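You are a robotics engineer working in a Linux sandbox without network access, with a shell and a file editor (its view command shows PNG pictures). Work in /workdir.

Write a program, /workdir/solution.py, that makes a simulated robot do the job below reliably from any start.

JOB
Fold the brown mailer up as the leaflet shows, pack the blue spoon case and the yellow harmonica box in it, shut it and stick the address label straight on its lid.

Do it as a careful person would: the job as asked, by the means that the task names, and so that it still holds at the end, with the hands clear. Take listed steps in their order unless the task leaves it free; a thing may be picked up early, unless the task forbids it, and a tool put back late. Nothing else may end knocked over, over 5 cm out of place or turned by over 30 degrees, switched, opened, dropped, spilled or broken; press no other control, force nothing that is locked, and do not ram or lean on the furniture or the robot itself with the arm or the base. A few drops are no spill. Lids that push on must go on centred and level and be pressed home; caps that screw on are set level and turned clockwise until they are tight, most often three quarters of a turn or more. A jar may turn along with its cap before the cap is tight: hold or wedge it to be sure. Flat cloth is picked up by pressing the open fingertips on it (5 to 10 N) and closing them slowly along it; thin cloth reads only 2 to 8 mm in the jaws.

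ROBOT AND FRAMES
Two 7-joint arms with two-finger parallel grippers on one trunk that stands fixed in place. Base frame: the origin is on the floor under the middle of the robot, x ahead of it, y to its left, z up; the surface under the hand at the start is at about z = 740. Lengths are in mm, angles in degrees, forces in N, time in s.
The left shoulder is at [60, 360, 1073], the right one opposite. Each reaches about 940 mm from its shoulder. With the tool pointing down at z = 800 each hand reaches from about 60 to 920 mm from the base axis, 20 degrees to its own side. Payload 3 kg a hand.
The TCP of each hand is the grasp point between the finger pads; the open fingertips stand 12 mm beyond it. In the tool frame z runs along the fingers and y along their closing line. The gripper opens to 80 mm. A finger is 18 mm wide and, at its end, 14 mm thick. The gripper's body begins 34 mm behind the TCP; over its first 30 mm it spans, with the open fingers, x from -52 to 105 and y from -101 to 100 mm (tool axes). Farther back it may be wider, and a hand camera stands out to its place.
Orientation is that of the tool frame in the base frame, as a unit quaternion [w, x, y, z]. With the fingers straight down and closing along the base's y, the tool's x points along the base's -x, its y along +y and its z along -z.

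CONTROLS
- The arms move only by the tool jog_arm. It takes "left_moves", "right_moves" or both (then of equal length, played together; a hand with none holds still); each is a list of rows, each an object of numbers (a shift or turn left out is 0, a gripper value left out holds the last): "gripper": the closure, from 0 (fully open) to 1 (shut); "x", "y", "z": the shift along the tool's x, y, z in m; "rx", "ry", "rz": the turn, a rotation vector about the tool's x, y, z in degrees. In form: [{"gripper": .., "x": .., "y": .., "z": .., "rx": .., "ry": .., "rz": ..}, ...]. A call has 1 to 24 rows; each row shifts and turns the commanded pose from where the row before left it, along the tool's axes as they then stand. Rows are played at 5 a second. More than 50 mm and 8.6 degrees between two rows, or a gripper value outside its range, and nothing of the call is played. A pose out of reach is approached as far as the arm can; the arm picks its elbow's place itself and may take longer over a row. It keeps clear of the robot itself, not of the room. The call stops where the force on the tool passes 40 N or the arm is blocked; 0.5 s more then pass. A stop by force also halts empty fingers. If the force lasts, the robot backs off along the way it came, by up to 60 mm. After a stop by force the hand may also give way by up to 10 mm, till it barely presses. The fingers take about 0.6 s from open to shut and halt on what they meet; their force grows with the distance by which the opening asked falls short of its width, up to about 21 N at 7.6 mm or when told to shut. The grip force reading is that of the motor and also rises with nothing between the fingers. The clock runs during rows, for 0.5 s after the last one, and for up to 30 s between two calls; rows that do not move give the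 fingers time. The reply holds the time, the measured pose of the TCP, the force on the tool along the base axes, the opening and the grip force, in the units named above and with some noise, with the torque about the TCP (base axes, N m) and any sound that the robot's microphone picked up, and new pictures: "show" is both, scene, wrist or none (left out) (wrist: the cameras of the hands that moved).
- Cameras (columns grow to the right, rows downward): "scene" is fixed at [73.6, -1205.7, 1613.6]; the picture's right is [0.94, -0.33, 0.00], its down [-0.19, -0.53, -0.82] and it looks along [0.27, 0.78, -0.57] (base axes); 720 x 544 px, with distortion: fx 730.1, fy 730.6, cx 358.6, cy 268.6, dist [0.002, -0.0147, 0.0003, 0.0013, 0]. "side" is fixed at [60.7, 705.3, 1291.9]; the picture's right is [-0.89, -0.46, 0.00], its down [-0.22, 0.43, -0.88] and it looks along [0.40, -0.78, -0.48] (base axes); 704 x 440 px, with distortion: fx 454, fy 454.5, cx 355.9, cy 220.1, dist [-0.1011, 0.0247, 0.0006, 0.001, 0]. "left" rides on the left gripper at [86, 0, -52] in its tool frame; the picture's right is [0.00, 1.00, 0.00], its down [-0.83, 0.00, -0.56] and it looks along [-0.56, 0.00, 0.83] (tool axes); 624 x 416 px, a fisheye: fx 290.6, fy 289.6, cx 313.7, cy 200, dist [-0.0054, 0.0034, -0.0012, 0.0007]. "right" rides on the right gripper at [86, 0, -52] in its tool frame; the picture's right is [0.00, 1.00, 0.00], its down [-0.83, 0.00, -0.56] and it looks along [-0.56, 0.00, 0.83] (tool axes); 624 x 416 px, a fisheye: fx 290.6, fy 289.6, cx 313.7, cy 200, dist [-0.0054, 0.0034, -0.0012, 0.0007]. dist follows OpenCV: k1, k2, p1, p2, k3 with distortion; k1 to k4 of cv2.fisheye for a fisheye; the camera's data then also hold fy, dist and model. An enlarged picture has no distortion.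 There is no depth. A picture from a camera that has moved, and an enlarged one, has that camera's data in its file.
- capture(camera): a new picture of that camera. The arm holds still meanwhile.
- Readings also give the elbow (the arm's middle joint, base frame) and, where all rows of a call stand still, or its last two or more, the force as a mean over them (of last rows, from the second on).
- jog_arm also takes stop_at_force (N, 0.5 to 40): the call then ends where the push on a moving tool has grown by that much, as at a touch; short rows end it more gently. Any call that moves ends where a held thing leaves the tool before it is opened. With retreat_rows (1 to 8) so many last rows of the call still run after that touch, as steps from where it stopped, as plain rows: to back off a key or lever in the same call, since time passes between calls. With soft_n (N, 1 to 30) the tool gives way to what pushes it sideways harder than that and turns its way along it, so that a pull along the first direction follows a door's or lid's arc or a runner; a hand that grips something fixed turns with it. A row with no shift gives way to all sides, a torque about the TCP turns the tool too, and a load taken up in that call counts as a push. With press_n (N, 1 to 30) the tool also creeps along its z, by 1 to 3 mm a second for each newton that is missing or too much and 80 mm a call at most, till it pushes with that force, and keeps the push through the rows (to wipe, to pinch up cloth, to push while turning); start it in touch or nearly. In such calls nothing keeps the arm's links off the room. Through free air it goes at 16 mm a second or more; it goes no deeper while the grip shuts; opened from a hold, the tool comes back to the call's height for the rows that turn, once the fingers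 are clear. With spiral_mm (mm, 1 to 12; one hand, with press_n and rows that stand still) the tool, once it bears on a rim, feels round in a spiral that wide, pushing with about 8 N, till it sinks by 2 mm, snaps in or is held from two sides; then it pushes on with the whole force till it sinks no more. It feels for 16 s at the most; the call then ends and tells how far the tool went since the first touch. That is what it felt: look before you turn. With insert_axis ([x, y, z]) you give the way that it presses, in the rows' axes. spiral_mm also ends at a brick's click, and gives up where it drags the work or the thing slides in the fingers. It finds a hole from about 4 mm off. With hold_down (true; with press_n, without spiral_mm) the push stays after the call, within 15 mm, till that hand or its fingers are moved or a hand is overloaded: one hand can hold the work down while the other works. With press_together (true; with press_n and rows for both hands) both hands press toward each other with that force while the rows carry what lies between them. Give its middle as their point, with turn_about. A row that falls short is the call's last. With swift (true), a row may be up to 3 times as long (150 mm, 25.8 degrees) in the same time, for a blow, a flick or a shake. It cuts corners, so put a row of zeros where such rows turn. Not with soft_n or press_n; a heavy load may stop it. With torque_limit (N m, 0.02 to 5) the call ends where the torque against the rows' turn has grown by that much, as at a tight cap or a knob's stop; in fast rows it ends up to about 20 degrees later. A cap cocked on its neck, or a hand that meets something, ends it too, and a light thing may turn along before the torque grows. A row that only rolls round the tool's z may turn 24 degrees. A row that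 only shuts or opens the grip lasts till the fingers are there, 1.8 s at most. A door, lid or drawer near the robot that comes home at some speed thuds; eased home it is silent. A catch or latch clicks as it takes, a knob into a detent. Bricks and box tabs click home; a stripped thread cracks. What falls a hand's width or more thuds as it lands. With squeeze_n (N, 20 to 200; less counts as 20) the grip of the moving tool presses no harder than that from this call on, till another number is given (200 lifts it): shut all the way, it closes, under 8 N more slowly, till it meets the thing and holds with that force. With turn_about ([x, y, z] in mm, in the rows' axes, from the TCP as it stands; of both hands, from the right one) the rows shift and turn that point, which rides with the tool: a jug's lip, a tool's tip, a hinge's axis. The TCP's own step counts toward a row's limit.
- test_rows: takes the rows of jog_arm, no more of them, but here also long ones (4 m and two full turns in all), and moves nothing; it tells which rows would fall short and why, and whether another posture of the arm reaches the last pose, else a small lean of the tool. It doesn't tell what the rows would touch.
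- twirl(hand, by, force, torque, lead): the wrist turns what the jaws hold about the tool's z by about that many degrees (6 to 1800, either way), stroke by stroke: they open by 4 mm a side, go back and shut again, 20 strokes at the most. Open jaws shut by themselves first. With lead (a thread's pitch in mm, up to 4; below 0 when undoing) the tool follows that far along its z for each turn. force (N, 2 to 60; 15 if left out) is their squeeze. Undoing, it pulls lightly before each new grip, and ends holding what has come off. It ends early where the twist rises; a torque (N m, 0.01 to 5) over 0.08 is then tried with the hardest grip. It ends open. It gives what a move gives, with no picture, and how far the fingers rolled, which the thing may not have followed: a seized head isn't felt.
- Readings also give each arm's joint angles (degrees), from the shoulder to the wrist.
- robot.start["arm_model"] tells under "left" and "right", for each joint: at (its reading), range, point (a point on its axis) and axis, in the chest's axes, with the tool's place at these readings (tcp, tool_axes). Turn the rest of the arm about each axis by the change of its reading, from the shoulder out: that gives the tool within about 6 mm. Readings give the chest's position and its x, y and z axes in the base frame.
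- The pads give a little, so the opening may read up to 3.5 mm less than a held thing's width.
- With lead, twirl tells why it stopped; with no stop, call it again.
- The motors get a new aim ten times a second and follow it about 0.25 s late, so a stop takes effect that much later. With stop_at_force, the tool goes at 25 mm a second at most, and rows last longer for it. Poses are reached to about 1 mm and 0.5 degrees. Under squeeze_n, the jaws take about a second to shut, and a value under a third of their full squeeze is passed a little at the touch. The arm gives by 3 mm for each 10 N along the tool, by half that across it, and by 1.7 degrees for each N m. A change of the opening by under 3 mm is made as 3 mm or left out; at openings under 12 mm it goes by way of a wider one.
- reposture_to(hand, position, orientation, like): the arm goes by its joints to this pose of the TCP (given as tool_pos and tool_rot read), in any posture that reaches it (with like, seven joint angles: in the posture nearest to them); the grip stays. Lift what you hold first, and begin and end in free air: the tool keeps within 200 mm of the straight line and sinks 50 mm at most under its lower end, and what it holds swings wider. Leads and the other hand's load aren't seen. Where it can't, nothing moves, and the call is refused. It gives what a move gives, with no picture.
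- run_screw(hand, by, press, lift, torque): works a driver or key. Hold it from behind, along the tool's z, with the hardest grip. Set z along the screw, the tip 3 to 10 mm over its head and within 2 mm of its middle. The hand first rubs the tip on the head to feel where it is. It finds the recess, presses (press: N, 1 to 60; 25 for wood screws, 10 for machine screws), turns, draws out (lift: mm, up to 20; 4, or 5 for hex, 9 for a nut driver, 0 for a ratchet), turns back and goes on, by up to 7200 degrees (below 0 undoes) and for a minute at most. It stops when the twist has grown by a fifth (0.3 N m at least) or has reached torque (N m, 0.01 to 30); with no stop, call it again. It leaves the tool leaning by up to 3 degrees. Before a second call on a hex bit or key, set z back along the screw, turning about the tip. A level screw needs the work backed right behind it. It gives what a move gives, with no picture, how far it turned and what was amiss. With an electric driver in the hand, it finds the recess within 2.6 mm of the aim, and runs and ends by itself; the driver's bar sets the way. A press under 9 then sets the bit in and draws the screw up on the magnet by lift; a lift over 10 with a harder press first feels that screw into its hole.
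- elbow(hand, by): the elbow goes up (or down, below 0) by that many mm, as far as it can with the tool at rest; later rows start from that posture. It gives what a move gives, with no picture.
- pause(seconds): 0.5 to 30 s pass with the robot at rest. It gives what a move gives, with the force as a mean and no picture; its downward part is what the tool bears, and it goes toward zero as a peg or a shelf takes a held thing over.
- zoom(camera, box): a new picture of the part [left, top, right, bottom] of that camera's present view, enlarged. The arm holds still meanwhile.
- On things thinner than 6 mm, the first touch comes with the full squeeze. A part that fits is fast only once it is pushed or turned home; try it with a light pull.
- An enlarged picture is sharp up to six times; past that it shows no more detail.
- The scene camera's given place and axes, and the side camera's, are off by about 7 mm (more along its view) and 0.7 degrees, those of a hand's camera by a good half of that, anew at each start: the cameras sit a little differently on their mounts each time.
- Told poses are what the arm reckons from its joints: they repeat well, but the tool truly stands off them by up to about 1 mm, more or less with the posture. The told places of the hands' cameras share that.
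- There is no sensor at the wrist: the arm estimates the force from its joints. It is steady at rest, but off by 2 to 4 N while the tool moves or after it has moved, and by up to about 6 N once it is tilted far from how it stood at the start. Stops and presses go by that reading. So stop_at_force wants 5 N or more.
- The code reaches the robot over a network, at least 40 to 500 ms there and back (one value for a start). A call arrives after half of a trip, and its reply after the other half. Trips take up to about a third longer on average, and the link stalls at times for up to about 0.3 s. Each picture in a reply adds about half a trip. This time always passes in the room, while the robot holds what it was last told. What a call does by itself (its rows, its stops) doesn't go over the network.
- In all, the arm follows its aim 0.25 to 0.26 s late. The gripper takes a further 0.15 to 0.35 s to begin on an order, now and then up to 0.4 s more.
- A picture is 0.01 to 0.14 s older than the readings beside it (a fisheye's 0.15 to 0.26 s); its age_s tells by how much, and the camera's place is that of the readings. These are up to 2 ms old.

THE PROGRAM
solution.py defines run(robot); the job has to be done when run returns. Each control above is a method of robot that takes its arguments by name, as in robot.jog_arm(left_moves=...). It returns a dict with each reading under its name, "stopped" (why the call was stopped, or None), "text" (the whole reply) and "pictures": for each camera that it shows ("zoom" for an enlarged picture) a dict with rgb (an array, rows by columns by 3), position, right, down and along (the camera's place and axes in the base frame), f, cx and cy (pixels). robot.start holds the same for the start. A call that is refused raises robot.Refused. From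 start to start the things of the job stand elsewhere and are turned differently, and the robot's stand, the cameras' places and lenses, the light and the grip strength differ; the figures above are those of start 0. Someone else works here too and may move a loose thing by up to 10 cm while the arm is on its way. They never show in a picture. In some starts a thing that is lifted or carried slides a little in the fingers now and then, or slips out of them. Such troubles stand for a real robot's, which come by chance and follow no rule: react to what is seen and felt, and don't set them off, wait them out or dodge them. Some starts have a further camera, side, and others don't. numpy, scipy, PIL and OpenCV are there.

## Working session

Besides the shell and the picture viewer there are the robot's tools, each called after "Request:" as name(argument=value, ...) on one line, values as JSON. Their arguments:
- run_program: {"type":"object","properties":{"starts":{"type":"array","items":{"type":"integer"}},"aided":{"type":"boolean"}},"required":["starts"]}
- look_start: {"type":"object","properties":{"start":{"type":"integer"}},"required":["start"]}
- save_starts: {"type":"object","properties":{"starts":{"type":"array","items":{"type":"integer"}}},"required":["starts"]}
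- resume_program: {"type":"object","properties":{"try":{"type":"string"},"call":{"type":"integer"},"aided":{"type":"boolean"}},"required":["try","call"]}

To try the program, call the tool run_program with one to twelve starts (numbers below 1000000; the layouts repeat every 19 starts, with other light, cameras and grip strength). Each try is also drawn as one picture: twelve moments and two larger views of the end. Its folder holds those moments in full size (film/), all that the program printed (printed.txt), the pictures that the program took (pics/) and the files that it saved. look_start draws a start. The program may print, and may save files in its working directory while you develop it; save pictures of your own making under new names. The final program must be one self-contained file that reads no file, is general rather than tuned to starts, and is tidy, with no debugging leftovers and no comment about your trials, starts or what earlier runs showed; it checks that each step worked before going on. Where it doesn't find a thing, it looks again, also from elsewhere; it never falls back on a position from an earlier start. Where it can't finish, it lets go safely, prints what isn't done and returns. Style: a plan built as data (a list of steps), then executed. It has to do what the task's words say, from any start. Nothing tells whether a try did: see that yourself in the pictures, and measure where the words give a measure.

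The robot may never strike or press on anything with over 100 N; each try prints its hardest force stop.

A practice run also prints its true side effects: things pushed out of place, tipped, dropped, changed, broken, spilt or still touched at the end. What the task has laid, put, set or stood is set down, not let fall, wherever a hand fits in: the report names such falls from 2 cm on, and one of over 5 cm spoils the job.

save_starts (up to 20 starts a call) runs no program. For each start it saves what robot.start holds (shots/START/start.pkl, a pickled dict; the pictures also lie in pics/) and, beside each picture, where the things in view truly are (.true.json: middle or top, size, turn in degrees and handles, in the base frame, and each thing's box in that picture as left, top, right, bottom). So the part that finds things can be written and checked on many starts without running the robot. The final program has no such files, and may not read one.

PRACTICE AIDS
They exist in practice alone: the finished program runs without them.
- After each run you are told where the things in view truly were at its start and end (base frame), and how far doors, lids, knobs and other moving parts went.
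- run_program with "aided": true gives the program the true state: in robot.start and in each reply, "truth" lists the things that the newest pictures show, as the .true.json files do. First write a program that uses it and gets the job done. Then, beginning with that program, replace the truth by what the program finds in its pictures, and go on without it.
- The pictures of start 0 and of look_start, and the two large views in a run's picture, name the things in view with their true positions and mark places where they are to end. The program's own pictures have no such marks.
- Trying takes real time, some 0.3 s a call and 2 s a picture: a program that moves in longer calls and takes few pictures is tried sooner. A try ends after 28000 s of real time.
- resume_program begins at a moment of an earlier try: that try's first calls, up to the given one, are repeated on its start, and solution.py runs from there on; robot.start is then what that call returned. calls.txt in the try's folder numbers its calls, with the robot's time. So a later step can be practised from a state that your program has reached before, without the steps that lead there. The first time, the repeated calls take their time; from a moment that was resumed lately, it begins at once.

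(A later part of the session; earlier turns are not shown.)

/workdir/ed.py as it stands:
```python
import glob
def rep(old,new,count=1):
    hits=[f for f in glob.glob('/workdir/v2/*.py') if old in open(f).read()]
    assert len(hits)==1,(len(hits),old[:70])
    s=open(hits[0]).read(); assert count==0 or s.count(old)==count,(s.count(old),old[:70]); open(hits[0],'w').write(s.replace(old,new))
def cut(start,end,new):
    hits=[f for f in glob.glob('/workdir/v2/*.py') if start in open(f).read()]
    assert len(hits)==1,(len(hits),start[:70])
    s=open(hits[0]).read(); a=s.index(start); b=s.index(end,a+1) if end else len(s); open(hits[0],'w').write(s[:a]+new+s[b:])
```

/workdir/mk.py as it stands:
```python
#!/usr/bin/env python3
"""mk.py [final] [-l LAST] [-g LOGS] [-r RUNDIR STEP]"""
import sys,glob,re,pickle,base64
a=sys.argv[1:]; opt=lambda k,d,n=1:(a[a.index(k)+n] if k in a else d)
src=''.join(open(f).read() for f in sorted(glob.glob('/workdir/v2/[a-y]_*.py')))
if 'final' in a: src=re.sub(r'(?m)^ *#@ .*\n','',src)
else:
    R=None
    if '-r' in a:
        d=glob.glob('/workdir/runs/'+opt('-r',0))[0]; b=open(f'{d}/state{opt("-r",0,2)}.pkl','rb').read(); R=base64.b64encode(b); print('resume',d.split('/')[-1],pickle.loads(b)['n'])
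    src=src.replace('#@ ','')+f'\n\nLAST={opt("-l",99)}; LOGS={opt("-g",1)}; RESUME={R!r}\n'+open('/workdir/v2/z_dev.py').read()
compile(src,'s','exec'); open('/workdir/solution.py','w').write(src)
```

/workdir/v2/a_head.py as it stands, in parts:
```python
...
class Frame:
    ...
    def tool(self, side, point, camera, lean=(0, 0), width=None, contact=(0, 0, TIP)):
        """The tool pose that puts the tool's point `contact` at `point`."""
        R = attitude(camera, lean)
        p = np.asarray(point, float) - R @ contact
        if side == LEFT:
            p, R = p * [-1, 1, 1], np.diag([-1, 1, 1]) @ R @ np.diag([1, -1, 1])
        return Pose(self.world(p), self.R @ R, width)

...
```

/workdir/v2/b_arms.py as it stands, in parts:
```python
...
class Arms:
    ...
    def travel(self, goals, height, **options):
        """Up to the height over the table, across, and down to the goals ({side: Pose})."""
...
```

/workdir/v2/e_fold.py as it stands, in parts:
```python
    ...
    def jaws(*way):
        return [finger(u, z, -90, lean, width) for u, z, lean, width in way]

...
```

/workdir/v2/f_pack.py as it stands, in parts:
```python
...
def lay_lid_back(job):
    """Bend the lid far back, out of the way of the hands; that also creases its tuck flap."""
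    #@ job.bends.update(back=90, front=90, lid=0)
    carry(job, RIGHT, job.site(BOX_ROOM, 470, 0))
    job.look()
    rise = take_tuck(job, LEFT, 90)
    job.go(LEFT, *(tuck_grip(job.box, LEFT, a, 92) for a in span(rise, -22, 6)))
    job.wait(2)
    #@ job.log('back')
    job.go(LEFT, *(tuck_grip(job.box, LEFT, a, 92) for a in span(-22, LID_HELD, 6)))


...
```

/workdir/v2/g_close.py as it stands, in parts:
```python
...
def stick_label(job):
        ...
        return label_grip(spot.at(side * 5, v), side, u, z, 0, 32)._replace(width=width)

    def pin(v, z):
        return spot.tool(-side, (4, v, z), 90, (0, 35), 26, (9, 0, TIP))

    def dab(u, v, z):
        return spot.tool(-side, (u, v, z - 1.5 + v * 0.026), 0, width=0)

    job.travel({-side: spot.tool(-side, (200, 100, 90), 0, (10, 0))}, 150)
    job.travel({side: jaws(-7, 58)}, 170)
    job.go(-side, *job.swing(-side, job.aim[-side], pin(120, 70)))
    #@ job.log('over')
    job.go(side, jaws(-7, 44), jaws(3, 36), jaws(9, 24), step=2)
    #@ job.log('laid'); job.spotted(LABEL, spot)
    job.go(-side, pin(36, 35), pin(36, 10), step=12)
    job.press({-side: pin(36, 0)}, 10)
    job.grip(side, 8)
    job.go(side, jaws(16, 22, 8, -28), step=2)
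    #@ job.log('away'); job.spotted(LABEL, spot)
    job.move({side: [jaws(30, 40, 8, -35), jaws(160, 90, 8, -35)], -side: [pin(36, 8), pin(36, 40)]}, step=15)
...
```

Request:
resume_program(try="078_start29", call=259, aided=true)

```text
start 29: the program ran to its end; ended at 731 s after 189 calls; force stops 0; side effects: sold label is still touched; picture: runs/081_start29/film.png
truly, at the start (base frame, mm): brown mailer middle [423.0, 21.0, 741.0], turned -108.0 degrees; blue spoon case middle [384.0, 392.0, 756.0], turned -146.0 degrees; brown mailer inside top [426.0, 20.0, 743.0], turned -108.0 degrees; yellow harmonica box middle [429.0, 317.0, 757.0], turned -153.0 degrees; address label middle [398.0, -409.0, 815.0], turned -118.0 degrees; brown mailer right lid wing middle [566.0, -145.0, 741.0], turned to 0.0 degrees (shut 90.0, open 0.0); brown mailer tuck flap middle [683.0, -63.0, 741.0], turned to -0.0 degrees (shut 90.0, open 0.0); brown mailer lid middle [599.0, -36.0, 741.0], turned to 0.0 degrees (shut 90.0, open 0.0); brown mailer left inner wall middle [484.0, 210.0, 741.0], turned to 0.0 degrees (shut 90.0, open 0.0); sold tray middle [407.0, 354.0, 745.0], turned -149.0 degrees; brown mailer right back ear middle [471.0, -129.0, 741.0], turned to 0.0 degrees (shut 90.0, open 0.0); mailer leaflet middle [856.0, -1.0, 873.0], turned -94.0 degrees; brown mailer left wall top middle [474.0, 179.0, 741.0], turned to 0.0 degrees (shut 90.0, open 0.0); brown mailer back wall middle [512.0, -7.0, 741.0], turned to -0.0 degrees (shut 90.0, open 0.0); brown mailer left back ear middle [550.0, 115.0, 741.0], turned to 0.0 degrees (shut 90.0, open 0.0); brown mailer left outer wall middle [464.0, 148.0, 741.0], turned to 0.0 degrees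 (shut 90.0, open 0.0)
truly, at the end (base frame, mm): brown mailer middle [469.0, 2.0, 741.0], turned -89.0 degrees; blue spoon case middle [509.0, 2.0, 754.0], turned -89.0 degrees; yellow harmonica box middle [450.0, 1.0, 755.0], turned 93.0 degrees; address label middle [396.0, -413.0, 886.0], turned -114.0 degrees; label feeder middle [429.0, -426.0, 777.0], turned -117.0 degrees; brown mailer right wall top middle [471.0, -98.0, 801.0], turned to 87.5 degrees (shut 90.0, open 0.0); brown mailer right outer wall middle [471.0, -102.0, 771.0], turned to 89.5 degrees (shut 90.0, open 0.0); brown mailer right inner wall middle [471.0, -94.0, 772.0], turned to 91.7 degrees (shut 90.0, open 0.0); brown mailer right lid wing middle [471.0, -89.0, 777.0], turned to 92.0 degrees (shut 90.0, open 0.0); brown mailer lid middle [470.0, 2.0, 799.0], turned to 91.5 degrees (shut 90.0, open 0.0); brown mailer back wall middle [533.0, 3.0, 771.0], turned to 90.1 degrees (shut 90.0, open 0.0); brown mailer front wall middle [404.0, 1.0, 771.0], turned to 89.5 degrees (shut 90.0, open 0.0); brown mailer tuck flap middle [408.0, 1.0, 771.0], turned to 88.0 degrees (shut 90.0, open 0.0)
truly, parts that move: brown mailer right lid wing turns from 90 (shut) to 0 (open) degrees: 0 at the start, -0.2 to 160.3 on the way, 92 at the end; brown mailer tuck flap turns from 90 (shut) to 0 (open) degrees: -0 at the start, -0.3 to 112.8 on the way, 88 at the end; brown mailer lid turns from 90 (shut) to 0 (open) degrees: 0 at the start, -109.9 to 91.5 on the way, 91.5 at the end; brown mailer left inner wall turns from 90 (shut) to 0 (open) degrees: 0 at the start, 0 to 90.8 on the way, 90.8 at the end; brown mailer right back ear turns from 90 (shut) to 0 (open) degrees: 0 at the start,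 0 to 89.6 on the way, 89.6 at the end; brown mailer left wall top turns from 90 (shut) to 0 (open) degrees: 0 at the start, 0 to 88.7 on the way, 88.5 at the end; brown mailer back wall turns from 90 (shut) to 0 (open) degrees: -0 at the start, -0 to 91.2 on the way, 90.1 at the end; brown mailer left back ear turns from 90 (shut) to 0 (open) degrees: 0 at the start, 0 to 89.6 on the way, 89.6 at the end
1 1 1|0|0) 
[361] the harmonica box off (-0.4 -0.8 12.0|0.4) tilt 0
[365] got     L(-322 -34 28)F(0 0 2)w34 q-4,16,5 R(99 -45 78)F(2 -1 10)w0 q33,87,24 box(-1 1 1|0|0) 
[367] over    L(-0 -16 101)F(0 1 0)w34 q9,-7,30 R(100 -45 78)F(2 -2 10)w0 q33,87,24 box(-1 1 1|0|0) 
[370] down    L(-0 -15 30)F(2 2 5)w34 q6,-11,21 R(99 -45 78)F(2 -2 10)w0 q33,87,24 box(-1 1 1|0|0) 
[374] put     L(-0 -16 111)F(2 0 2)w39 q10,-7,31 R(99 -45 78)F(2 -2 9)w0 q33,87,24 box(-1 1 1|0|0) 
[374] the harmonica box off (-1.7 -14.7 15.0|0.1) tilt 0
== 15 shut the lid (call 374, 605 s)
[382] look    sup 0.61 moved(-2 -1|-0.4) tuck~55 | box(0 2 1|0|0) 
[392] tuck    L(-101 -42 77)F(-1 -1 12)w0 q8,93,30 R(52 177 147)F(1 1 2)w3 q18,-5,38 box(0 2 1|0|0) tuck=68
[395] 100     L(-102 -42 77)F(-1 3 11)w0 q8,93,30 R(52 11 202)F(2 -2 -0)w3 q-25,-129,34 box(0 1 2|-1|0) tuck=50 lid=9
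[399] free    L(-101 -42 77)F(-1 2 11)w0 q8,93,30 R(52 55 248)F(1 -0 1)w60 q-32,-70,9 box(-1 2 1|0|0) tuck=56 lid=-19
[405] 44      L(-101 -42 77)F(-1 2 11)w0 q8,93,30 R(12 -17 150)F(2 -0 2)w80 q-12,27,71 box(0 2 1|0|0) tuck=63 lid=43
[407] folded  L(-101 -42 77)F(-0 2 11)w0 q8,93,30 R(11 -11 135)F(3 -4 4)w47 q-13,21,43 box(-1 3 1|1|0) tuck=104 lid=47
[412] stop    L(-10 85 46)F(1 7 1)w60 q3,16,80 R(11 -23 121)F(0 -5 3)w47 q-14,17,27 box(-2 5 1|1|0) tuck=100 lid=56
[414] 75      L(-11 84 46)F(1 7 1)w60 q3,16,80 R(11 -37 86)F(-1 -7 2)w44 q-33,6,-3 box(-3 5 1|1|0) tuck=108 lid=75
[417] sprung  L(-10 82 45)F(-1 2 2)w60 q3,16,80 R(12 -36 94)F(-0 -0 0)w0 q-8,17,22 box(-4 1 1|0|0) tuck=90 lid=90
[420] pressed L(-10 82 44)F(-1 2 2)w60 q3,16,80 R(11 -36 72)F(-0 -2 3)w0 q-7,18,20 box(-4 1 1|0|0) 
[427] look    sup 0.59 moved(-3 1|0.5) | box(-0 0 1|-0|0) 
      shows lid 0.66 of 8127
== 16 stick the label on (call 427, 695 s)
[433] look    sup 0.59 moved(-0 -1|-0.2) | box(-0 1 1|0|0) 
[437] the label off (-0.1 0.1 0.0|-0.3) tilt 0
[443] pinch   L(369 -94 92)F(-3 -2 8)w0 q10,61,36 R(641 -27 359)F(-0 -1 1)w80 q-43,-13,66 box(-0 1 1|0|0) 
[446] peeled  L(379 -100 176)F(-0 -1 2)w0 q7,58,40 R(642 -27 359)F(0 -1 1)w80 q-43,-13,66 box(-0 1 1|0|0) 
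  TEXT[447] right hand out of reach, approached as far as the arm can: row 10 (row 10: the arm would meet the other arm; short by 16.0 mm and 2.0 degrees)
stick the label on: an arm fell short of its pose
   at ['stick_label:1171', 'travel:252', 'move:204']
[448] FAILED  L(377 -100 172)F(-2 -1 -1)w0 q9,62,37 R(343 66 220)F(5 1 2)w80 q-32,10,45 box(-0 1 1|0|0) 
Not done: stick the label on
```

```bash
cd /workdir; cat > /tmp/e.py <<'EOF'
exec(open('/workdir/ed.py').read())
rep('''    job.travel({-side: spot.tool(-side, (200, 100, 90), 0, (10, 0))}, 150)
    job.travel({side: jaws(-7, 58)}, 170)
''','''    job.travel({side: jaws(-7, 58)}, 170)
    job.travel({-side: spot.tool(-side, (200, 100, 90), 0, (10, 0))}, 150)
''')
EOF
python3 /tmp/e.py; head -32 runs/081_start29/printed.txt | cut -c1-170; ./mk.py -g 1 -r 081_start29 16; tail -3 runs/081_start29/calls.txt; sed -n 1,3p runs/081_start29/calls.txt
```

```text
== 9 lay the lid back (call 259, 421 s)
      site [472.   0.] blocked 0
[265] look    sup 0.39 moved(0 3|1.3) | box(-1 0 2|-0|0) 
[271] tuck    L(-53 66 221)F(0 -0 3)w3 q-11,13,42 R(69 -66 48)F(2 -0 0)w3 q14,24,7 box(-1 -1 2|-0|0) 
[274] back    L(-53 180 49)F(-0 -0 4)w3 q-9,24,32 R(69 -67 48)F(1 -1 0)w3 q14,24,7 box(-2 -1 2|-0|0) tuck=113 lid=-110
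== 10 fold the right wing (call 275, 447 s)
[284] wing    L(-53 188 106)F(1 -0 2)w3 q-11,21,38 R(65 140 93)F(1 -1 2)w0 q10,-6,27 box(-1 -13 19|-0|15) rwing=160 tuck=86 lid=-68
[295] look    sup 0.55 moved(1 -3|0.1) lid~-62 tuck~55 | box(0 3 1|1|0) rwing=92 tuck=63 lid=-62
      shows right wing 0.83 of 3216
== 11 fold the left wing (call 295, 483 s)
[301] tuck    L(-142 28 241)F(-0 -1 2)w80 q-12,-1,46 R(52 174 155)F(1 -0 1)w3 q26,-11,40 box(-1 1 2|-0|0) 
[308] wing    L(-66 141 91)F(-1 1 3)w0 q-9,14,27 R(52 187 108)F(2 -1 2)w3 q24,-13,37 box(-0 -13 18|1|15) tuck=86 lid=-68 lwing=162
[319] look    sup 0.63 moved(-0 -4|-0.4) lid~-63 tuck~56 | box(-1 3 1|0|0) tuck=63 lid=-62 lwing=93
      shows left wing 0.82 of 3287
== 12 pack the spoon case (call 319, 525 s)
[325] look    sup 0.61 moved(-0 -0|-0.0) | box(-0 3 1|0|0) 
[334] the spoon case off (-0.2 0.3 11.0|0.3) tilt 0
[338] got     L(-394 -75 26)F(-1 -0 2)w42 q1,23,-0 R(101 -44 78)F(2 -2 9)w0 q33,87,24 box(-0 3 1|0|0) 
[340] over    L(-0 10 98)F(0 1 1)w42 q-7,5,31 R(101 -44 78)F(2 -2 10)w0 q33,87,24 box(1 3 1|0|0) 
[343] down    L(-0 11 28)F(-0 1 6)w42 q-5,6,22 R(101 -44 78)F(2 -1 10)w0 q33,87,24 box(1 3 1|0|0) 
[347] put     L(-0 11 109)F(-1 -0 1)w47 q-6,4,32 R(101 -44 78)F(2 -1 10)w0 q33,87,24 box(1 3 1|0|0) lid=-67
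[347] the spoon case off (-0.1 10.8 14.0|0.0) tilt 0
== 13 push it to the back (call 347, 565 s)
[351] pushed  L(-0 8 30)F(-1 -1 5)w0 q-4,5,22 R(102 -43 78)F(2 1 10)w0 q33,87,24 box(1 4 1|0|0) 
[353] up      L(-0 1 110)F(1 0 2)w0 q-5,3,32 R(102 -43 78)F(2 1 9)w0 q33,87,24 box(1 4 1|0|0) 
[353] the spoon case off (0.4 41.8 14.0|0.0) tilt 0
== 14 pack the harmonica box (call 353, 573 s)
[357] look    sup 0.65 moved(2 1|-0.0) lid~-67 tuck~63 | box(-1 1 1|0|0) 
[361] the harmonica box off (-0.4 -0.8 12.0|0.4) tilt 0
[365] got     L(-322 -34 28)F(0 0 2)w34 q-4,16,5 R(99 -45 78)F(2 -1 10)w0 q33,87,24 box(-1 1 1|0|0) 
[367] over    L(-0 -16 101)F(0 1 0)w34 q9,-7,30 R(100 -45 78)F(2 -2 10)w0 q33,87,24 box(-1 1 1|0|0) 
[370] down    L(-0 -15 30)F(2 2 5)w34 q6,-11,21 R(99 -45 78)F(2 -2 10)w0 q33,87,24 box(-1 1 1|0|0) 
resume 081_start29 427
446 727.7 s capture
447 730.5 s jog_arm
448 730.7 s capture
1 2.4 s jog_arm
2 3.4 s elbow
3 4.5 s pause
```

Request:
resume_program(try="081_start29", call=427, aided=true)

```text
start 29: the program ran to its end; ended at 798 s after 51 calls; force stops 0; side effects: none; picture: runs/082_start29/film.png
truly, at the start (base frame, mm): brown mailer middle [423.0, 21.0, 741.0], turned -108.0 degrees; blue spoon case middle [384.0, 392.0, 756.0], turned -146.0 degrees; brown mailer inside top [426.0, 20.0, 743.0], turned -108.0 degrees; yellow harmonica box middle [429.0, 317.0, 757.0], turned -153.0 degrees; address label middle [398.0, -409.0, 815.0], turned -118.0 degrees; brown mailer right lid wing middle [566.0, -145.0, 741.0], turned to 0.0 degrees (shut 90.0, open 0.0); brown mailer tuck flap middle [683.0, -63.0, 741.0], turned to -0.0 degrees (shut 90.0, open 0.0); brown mailer lid middle [599.0, -36.0, 741.0], turned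 to 0.0 degrees (shut 90.0, open 0.0); brown mailer left inner wall middle [484.0, 210.0, 741.0], turned to 0.0 degrees (shut 90.0, open 0.0); sold tray middle [407.0, 354.0, 745.0], turned -149.0 degrees; brown mailer right back ear middle [471.0, -129.0, 741.0], turned to 0.0 degrees (shut 90.0, open 0.0); mailer leaflet middle [856.0, -1.0, 873.0], turned -94.0 degrees; brown mailer left wall top middle [474.0, 179.0, 741.0], turned to 0.0 degrees (shut 90.0, open 0.0); brown mailer back wall middle [512.0, -7.0, 741.0], turned to -0.0 degrees (shut 90.0, open 0.0); brown mailer left back ear middle [550.0, 115.0, 741.0], turned to 0.0 degrees (shut 90.0, open 0.0); brown mailer left outer wall middle [464.0, 148.0, 741.0], turned to 0.0 degrees (shut 90.0, open 0.0)
truly, at the end (base frame, mm): brown mailer middle [472.0, 3.0, 741.0], turned -89.0 degrees; blue spoon case middle [512.0, 3.0, 754.0], turned -89.0 degrees; yellow harmonica box middle [453.0, 2.0, 755.0], turned 93.0 degrees; address label middle [471.0, -22.0, 800.0], turned -88.0 degrees; brown mailer left wall top middle [470.0, 103.0, 801.0], turned to 88.4 degrees (shut 90.0, open 0.0); brown mailer right wall top middle [474.0, -97.0, 801.0], turned to 87.5 degrees (shut 90.0, open 0.0); brown mailer left lid wing middle [470.0, 94.0, 776.0], turned to 92.8 degrees (shut 90.0, open 0.0); brown mailer right lid wing middle [474.0, -88.0, 776.0], turned to 92.0 degrees (shut 90.0, open 0.0); brown mailer left outer wall middle [470.0, 107.0, 771.0], turned to 89.5 degrees (shut 90.0, open 0.0); brown mailer left inner wall middle [470.0, 100.0, 772.0], turned to 90.9 degrees (shut 90.0, open 0.0); brown mailer right outer wall middle [474.0, -100.0, 771.0], turned to 89.5 degrees (shut 90.0,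 open 0.0); brown mailer right inner wall middle [474.0, -93.0, 772.0], turned to 91.8 degrees (shut 90.0, open 0.0); brown mailer lid middle [473.0, 3.0, 798.0], turned to 91.5 degrees (shut 90.0, open 0.0); brown mailer back wall middle [535.0, 4.0, 771.0], turned to 90.6 degrees (shut 90.0, open 0.0); brown mailer tuck flap middle [411.0, 2.0, 770.0], turned to 88.0 degrees (shut 90.0, open 0.0); brown mailer front wall middle [407.0, 2.0, 771.0], turned to 89.6 degrees (shut 90.0, open 0.0)
truly, parts that move: brown mailer right lid wing turns from 90 (shut) to 0 (open) degrees: 0 at the start, -0.2 to 160.3 on the way, 92 at the end; brown mailer tuck flap turns from 90 (shut) to 0 (open) degrees: -0 at the start, -0.3 to 112.8 on the way, 88 at the end; brown mailer lid turns from 90 (shut) to 0 (open) degrees: 0 at the start, -109.9 to 91.5 on the way, 91.5 at the end; brown mailer left inner wall turns from 90 (shut) to 0 (open) degrees: 0 at the start, 0 to 90.9 on the way, 90.9 at the end; brown mailer right back ear turns from 90 (shut) to 0 (open) degrees: 0 at the start, 0 to 89.8 on the way, 89.6 at the end; brown mailer left wall top turns from 90 (shut) to 0 (open) degrees: 0 at the start, 0 to 88.7 on the way, 88.4 at the end; brown mailer back wall turns from 90 (shut) to 0 (open) degrees: -0 at the start, -0 to 91.2 on the way, 90.6 at the end; brown mailer left back ear turns from 90 (shut) to 0 (open) degrees: 0 at the start, 0 to 89.6 on the way, 89.6 at the end
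== 16 stick the label on (call 427, 696 s)
[433] look    sup 0.62 moved(2 -1|0.1) | box(-2 1 1|-0|0) 
[437] the label off (-0.1 -0.0 0.0|-0.3) tilt 0
[443] pinch   L(366 -97 92)F(-2 -1 6)w0 q10,62,37 R(639 -31 359)F(-1 -1 1)w80 q-44,-14,66 box(-2 1 1|-0|0) 
[446] peeled  L(376 -104 176)F(-0 -1 3)w0 q6,59,40 R(639 -31 359)F(-0 -1 1)w80 q-44,-14,66 box(-2 1 1|-0|0) 
[451] over    L(15 -36 128)F(0 0 2)w0 q0,78,22 R(24 121 145)F(1 0 1)w26 q-4,17,91 box(-2 1 1|-0|0) 
[453] laid    L(-0 -35 94)F(1 2 3)w0 q1,85,21 R(24 121 146)F(1 0 1)w26 q-4,17,91 box(-2 1 1|-0|0) 
[453] the label off (2.8 1.8 14.0|0.8) tilt 21
[459] away    L(-8 -64 91)F(1 1 3)w8 q3,91,20 R(23 37 77)F(-1 -2 8)w26 q14,9,72 box(-2 1 1|-0|0) 
[459] the label off (1.8 -0.2 -1.0|0.8) tilt 1
[478] look    sup 0.66 moved(-4 2|-0.4) | box(1 2 1|0|0) 
[478] the label off (1.8 1.8 -1.0|0.8) tilt 2
The mailer is folded, packed, shut and labelled.
```

View /workdir/runs/082_start29/film.png

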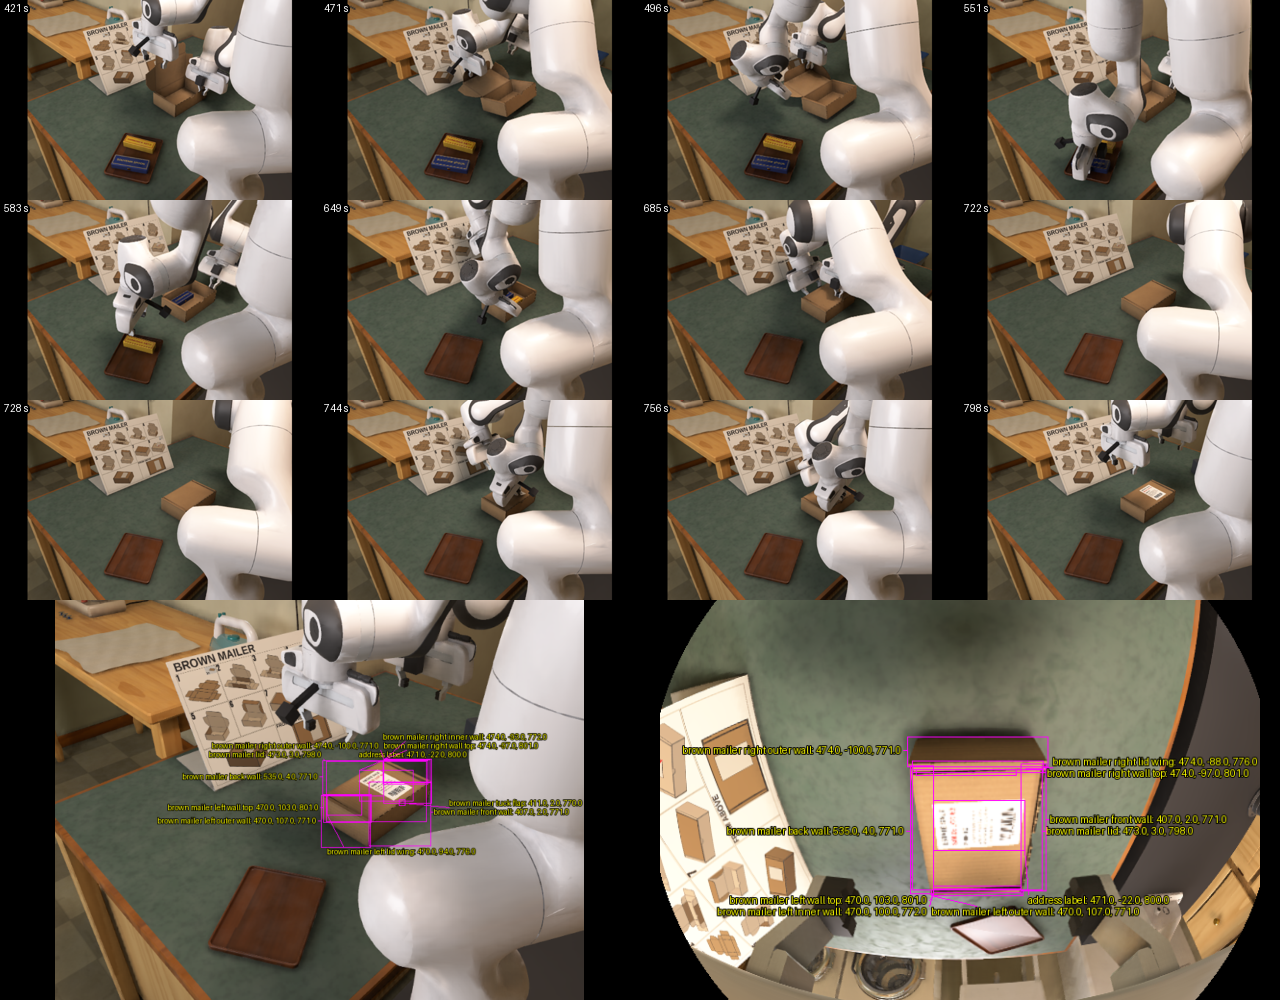

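```bash
cd /workdir; cat > /tmp/e.py <<'EOF'
exec(open('/workdir/ed.py').read())
rep('''    #@ job.bends.update(back=90, front=90, lid=0)
''','')
EOF
python3 /tmp/e.py; ./mk.py -g 1
```

```text
(no output)
```

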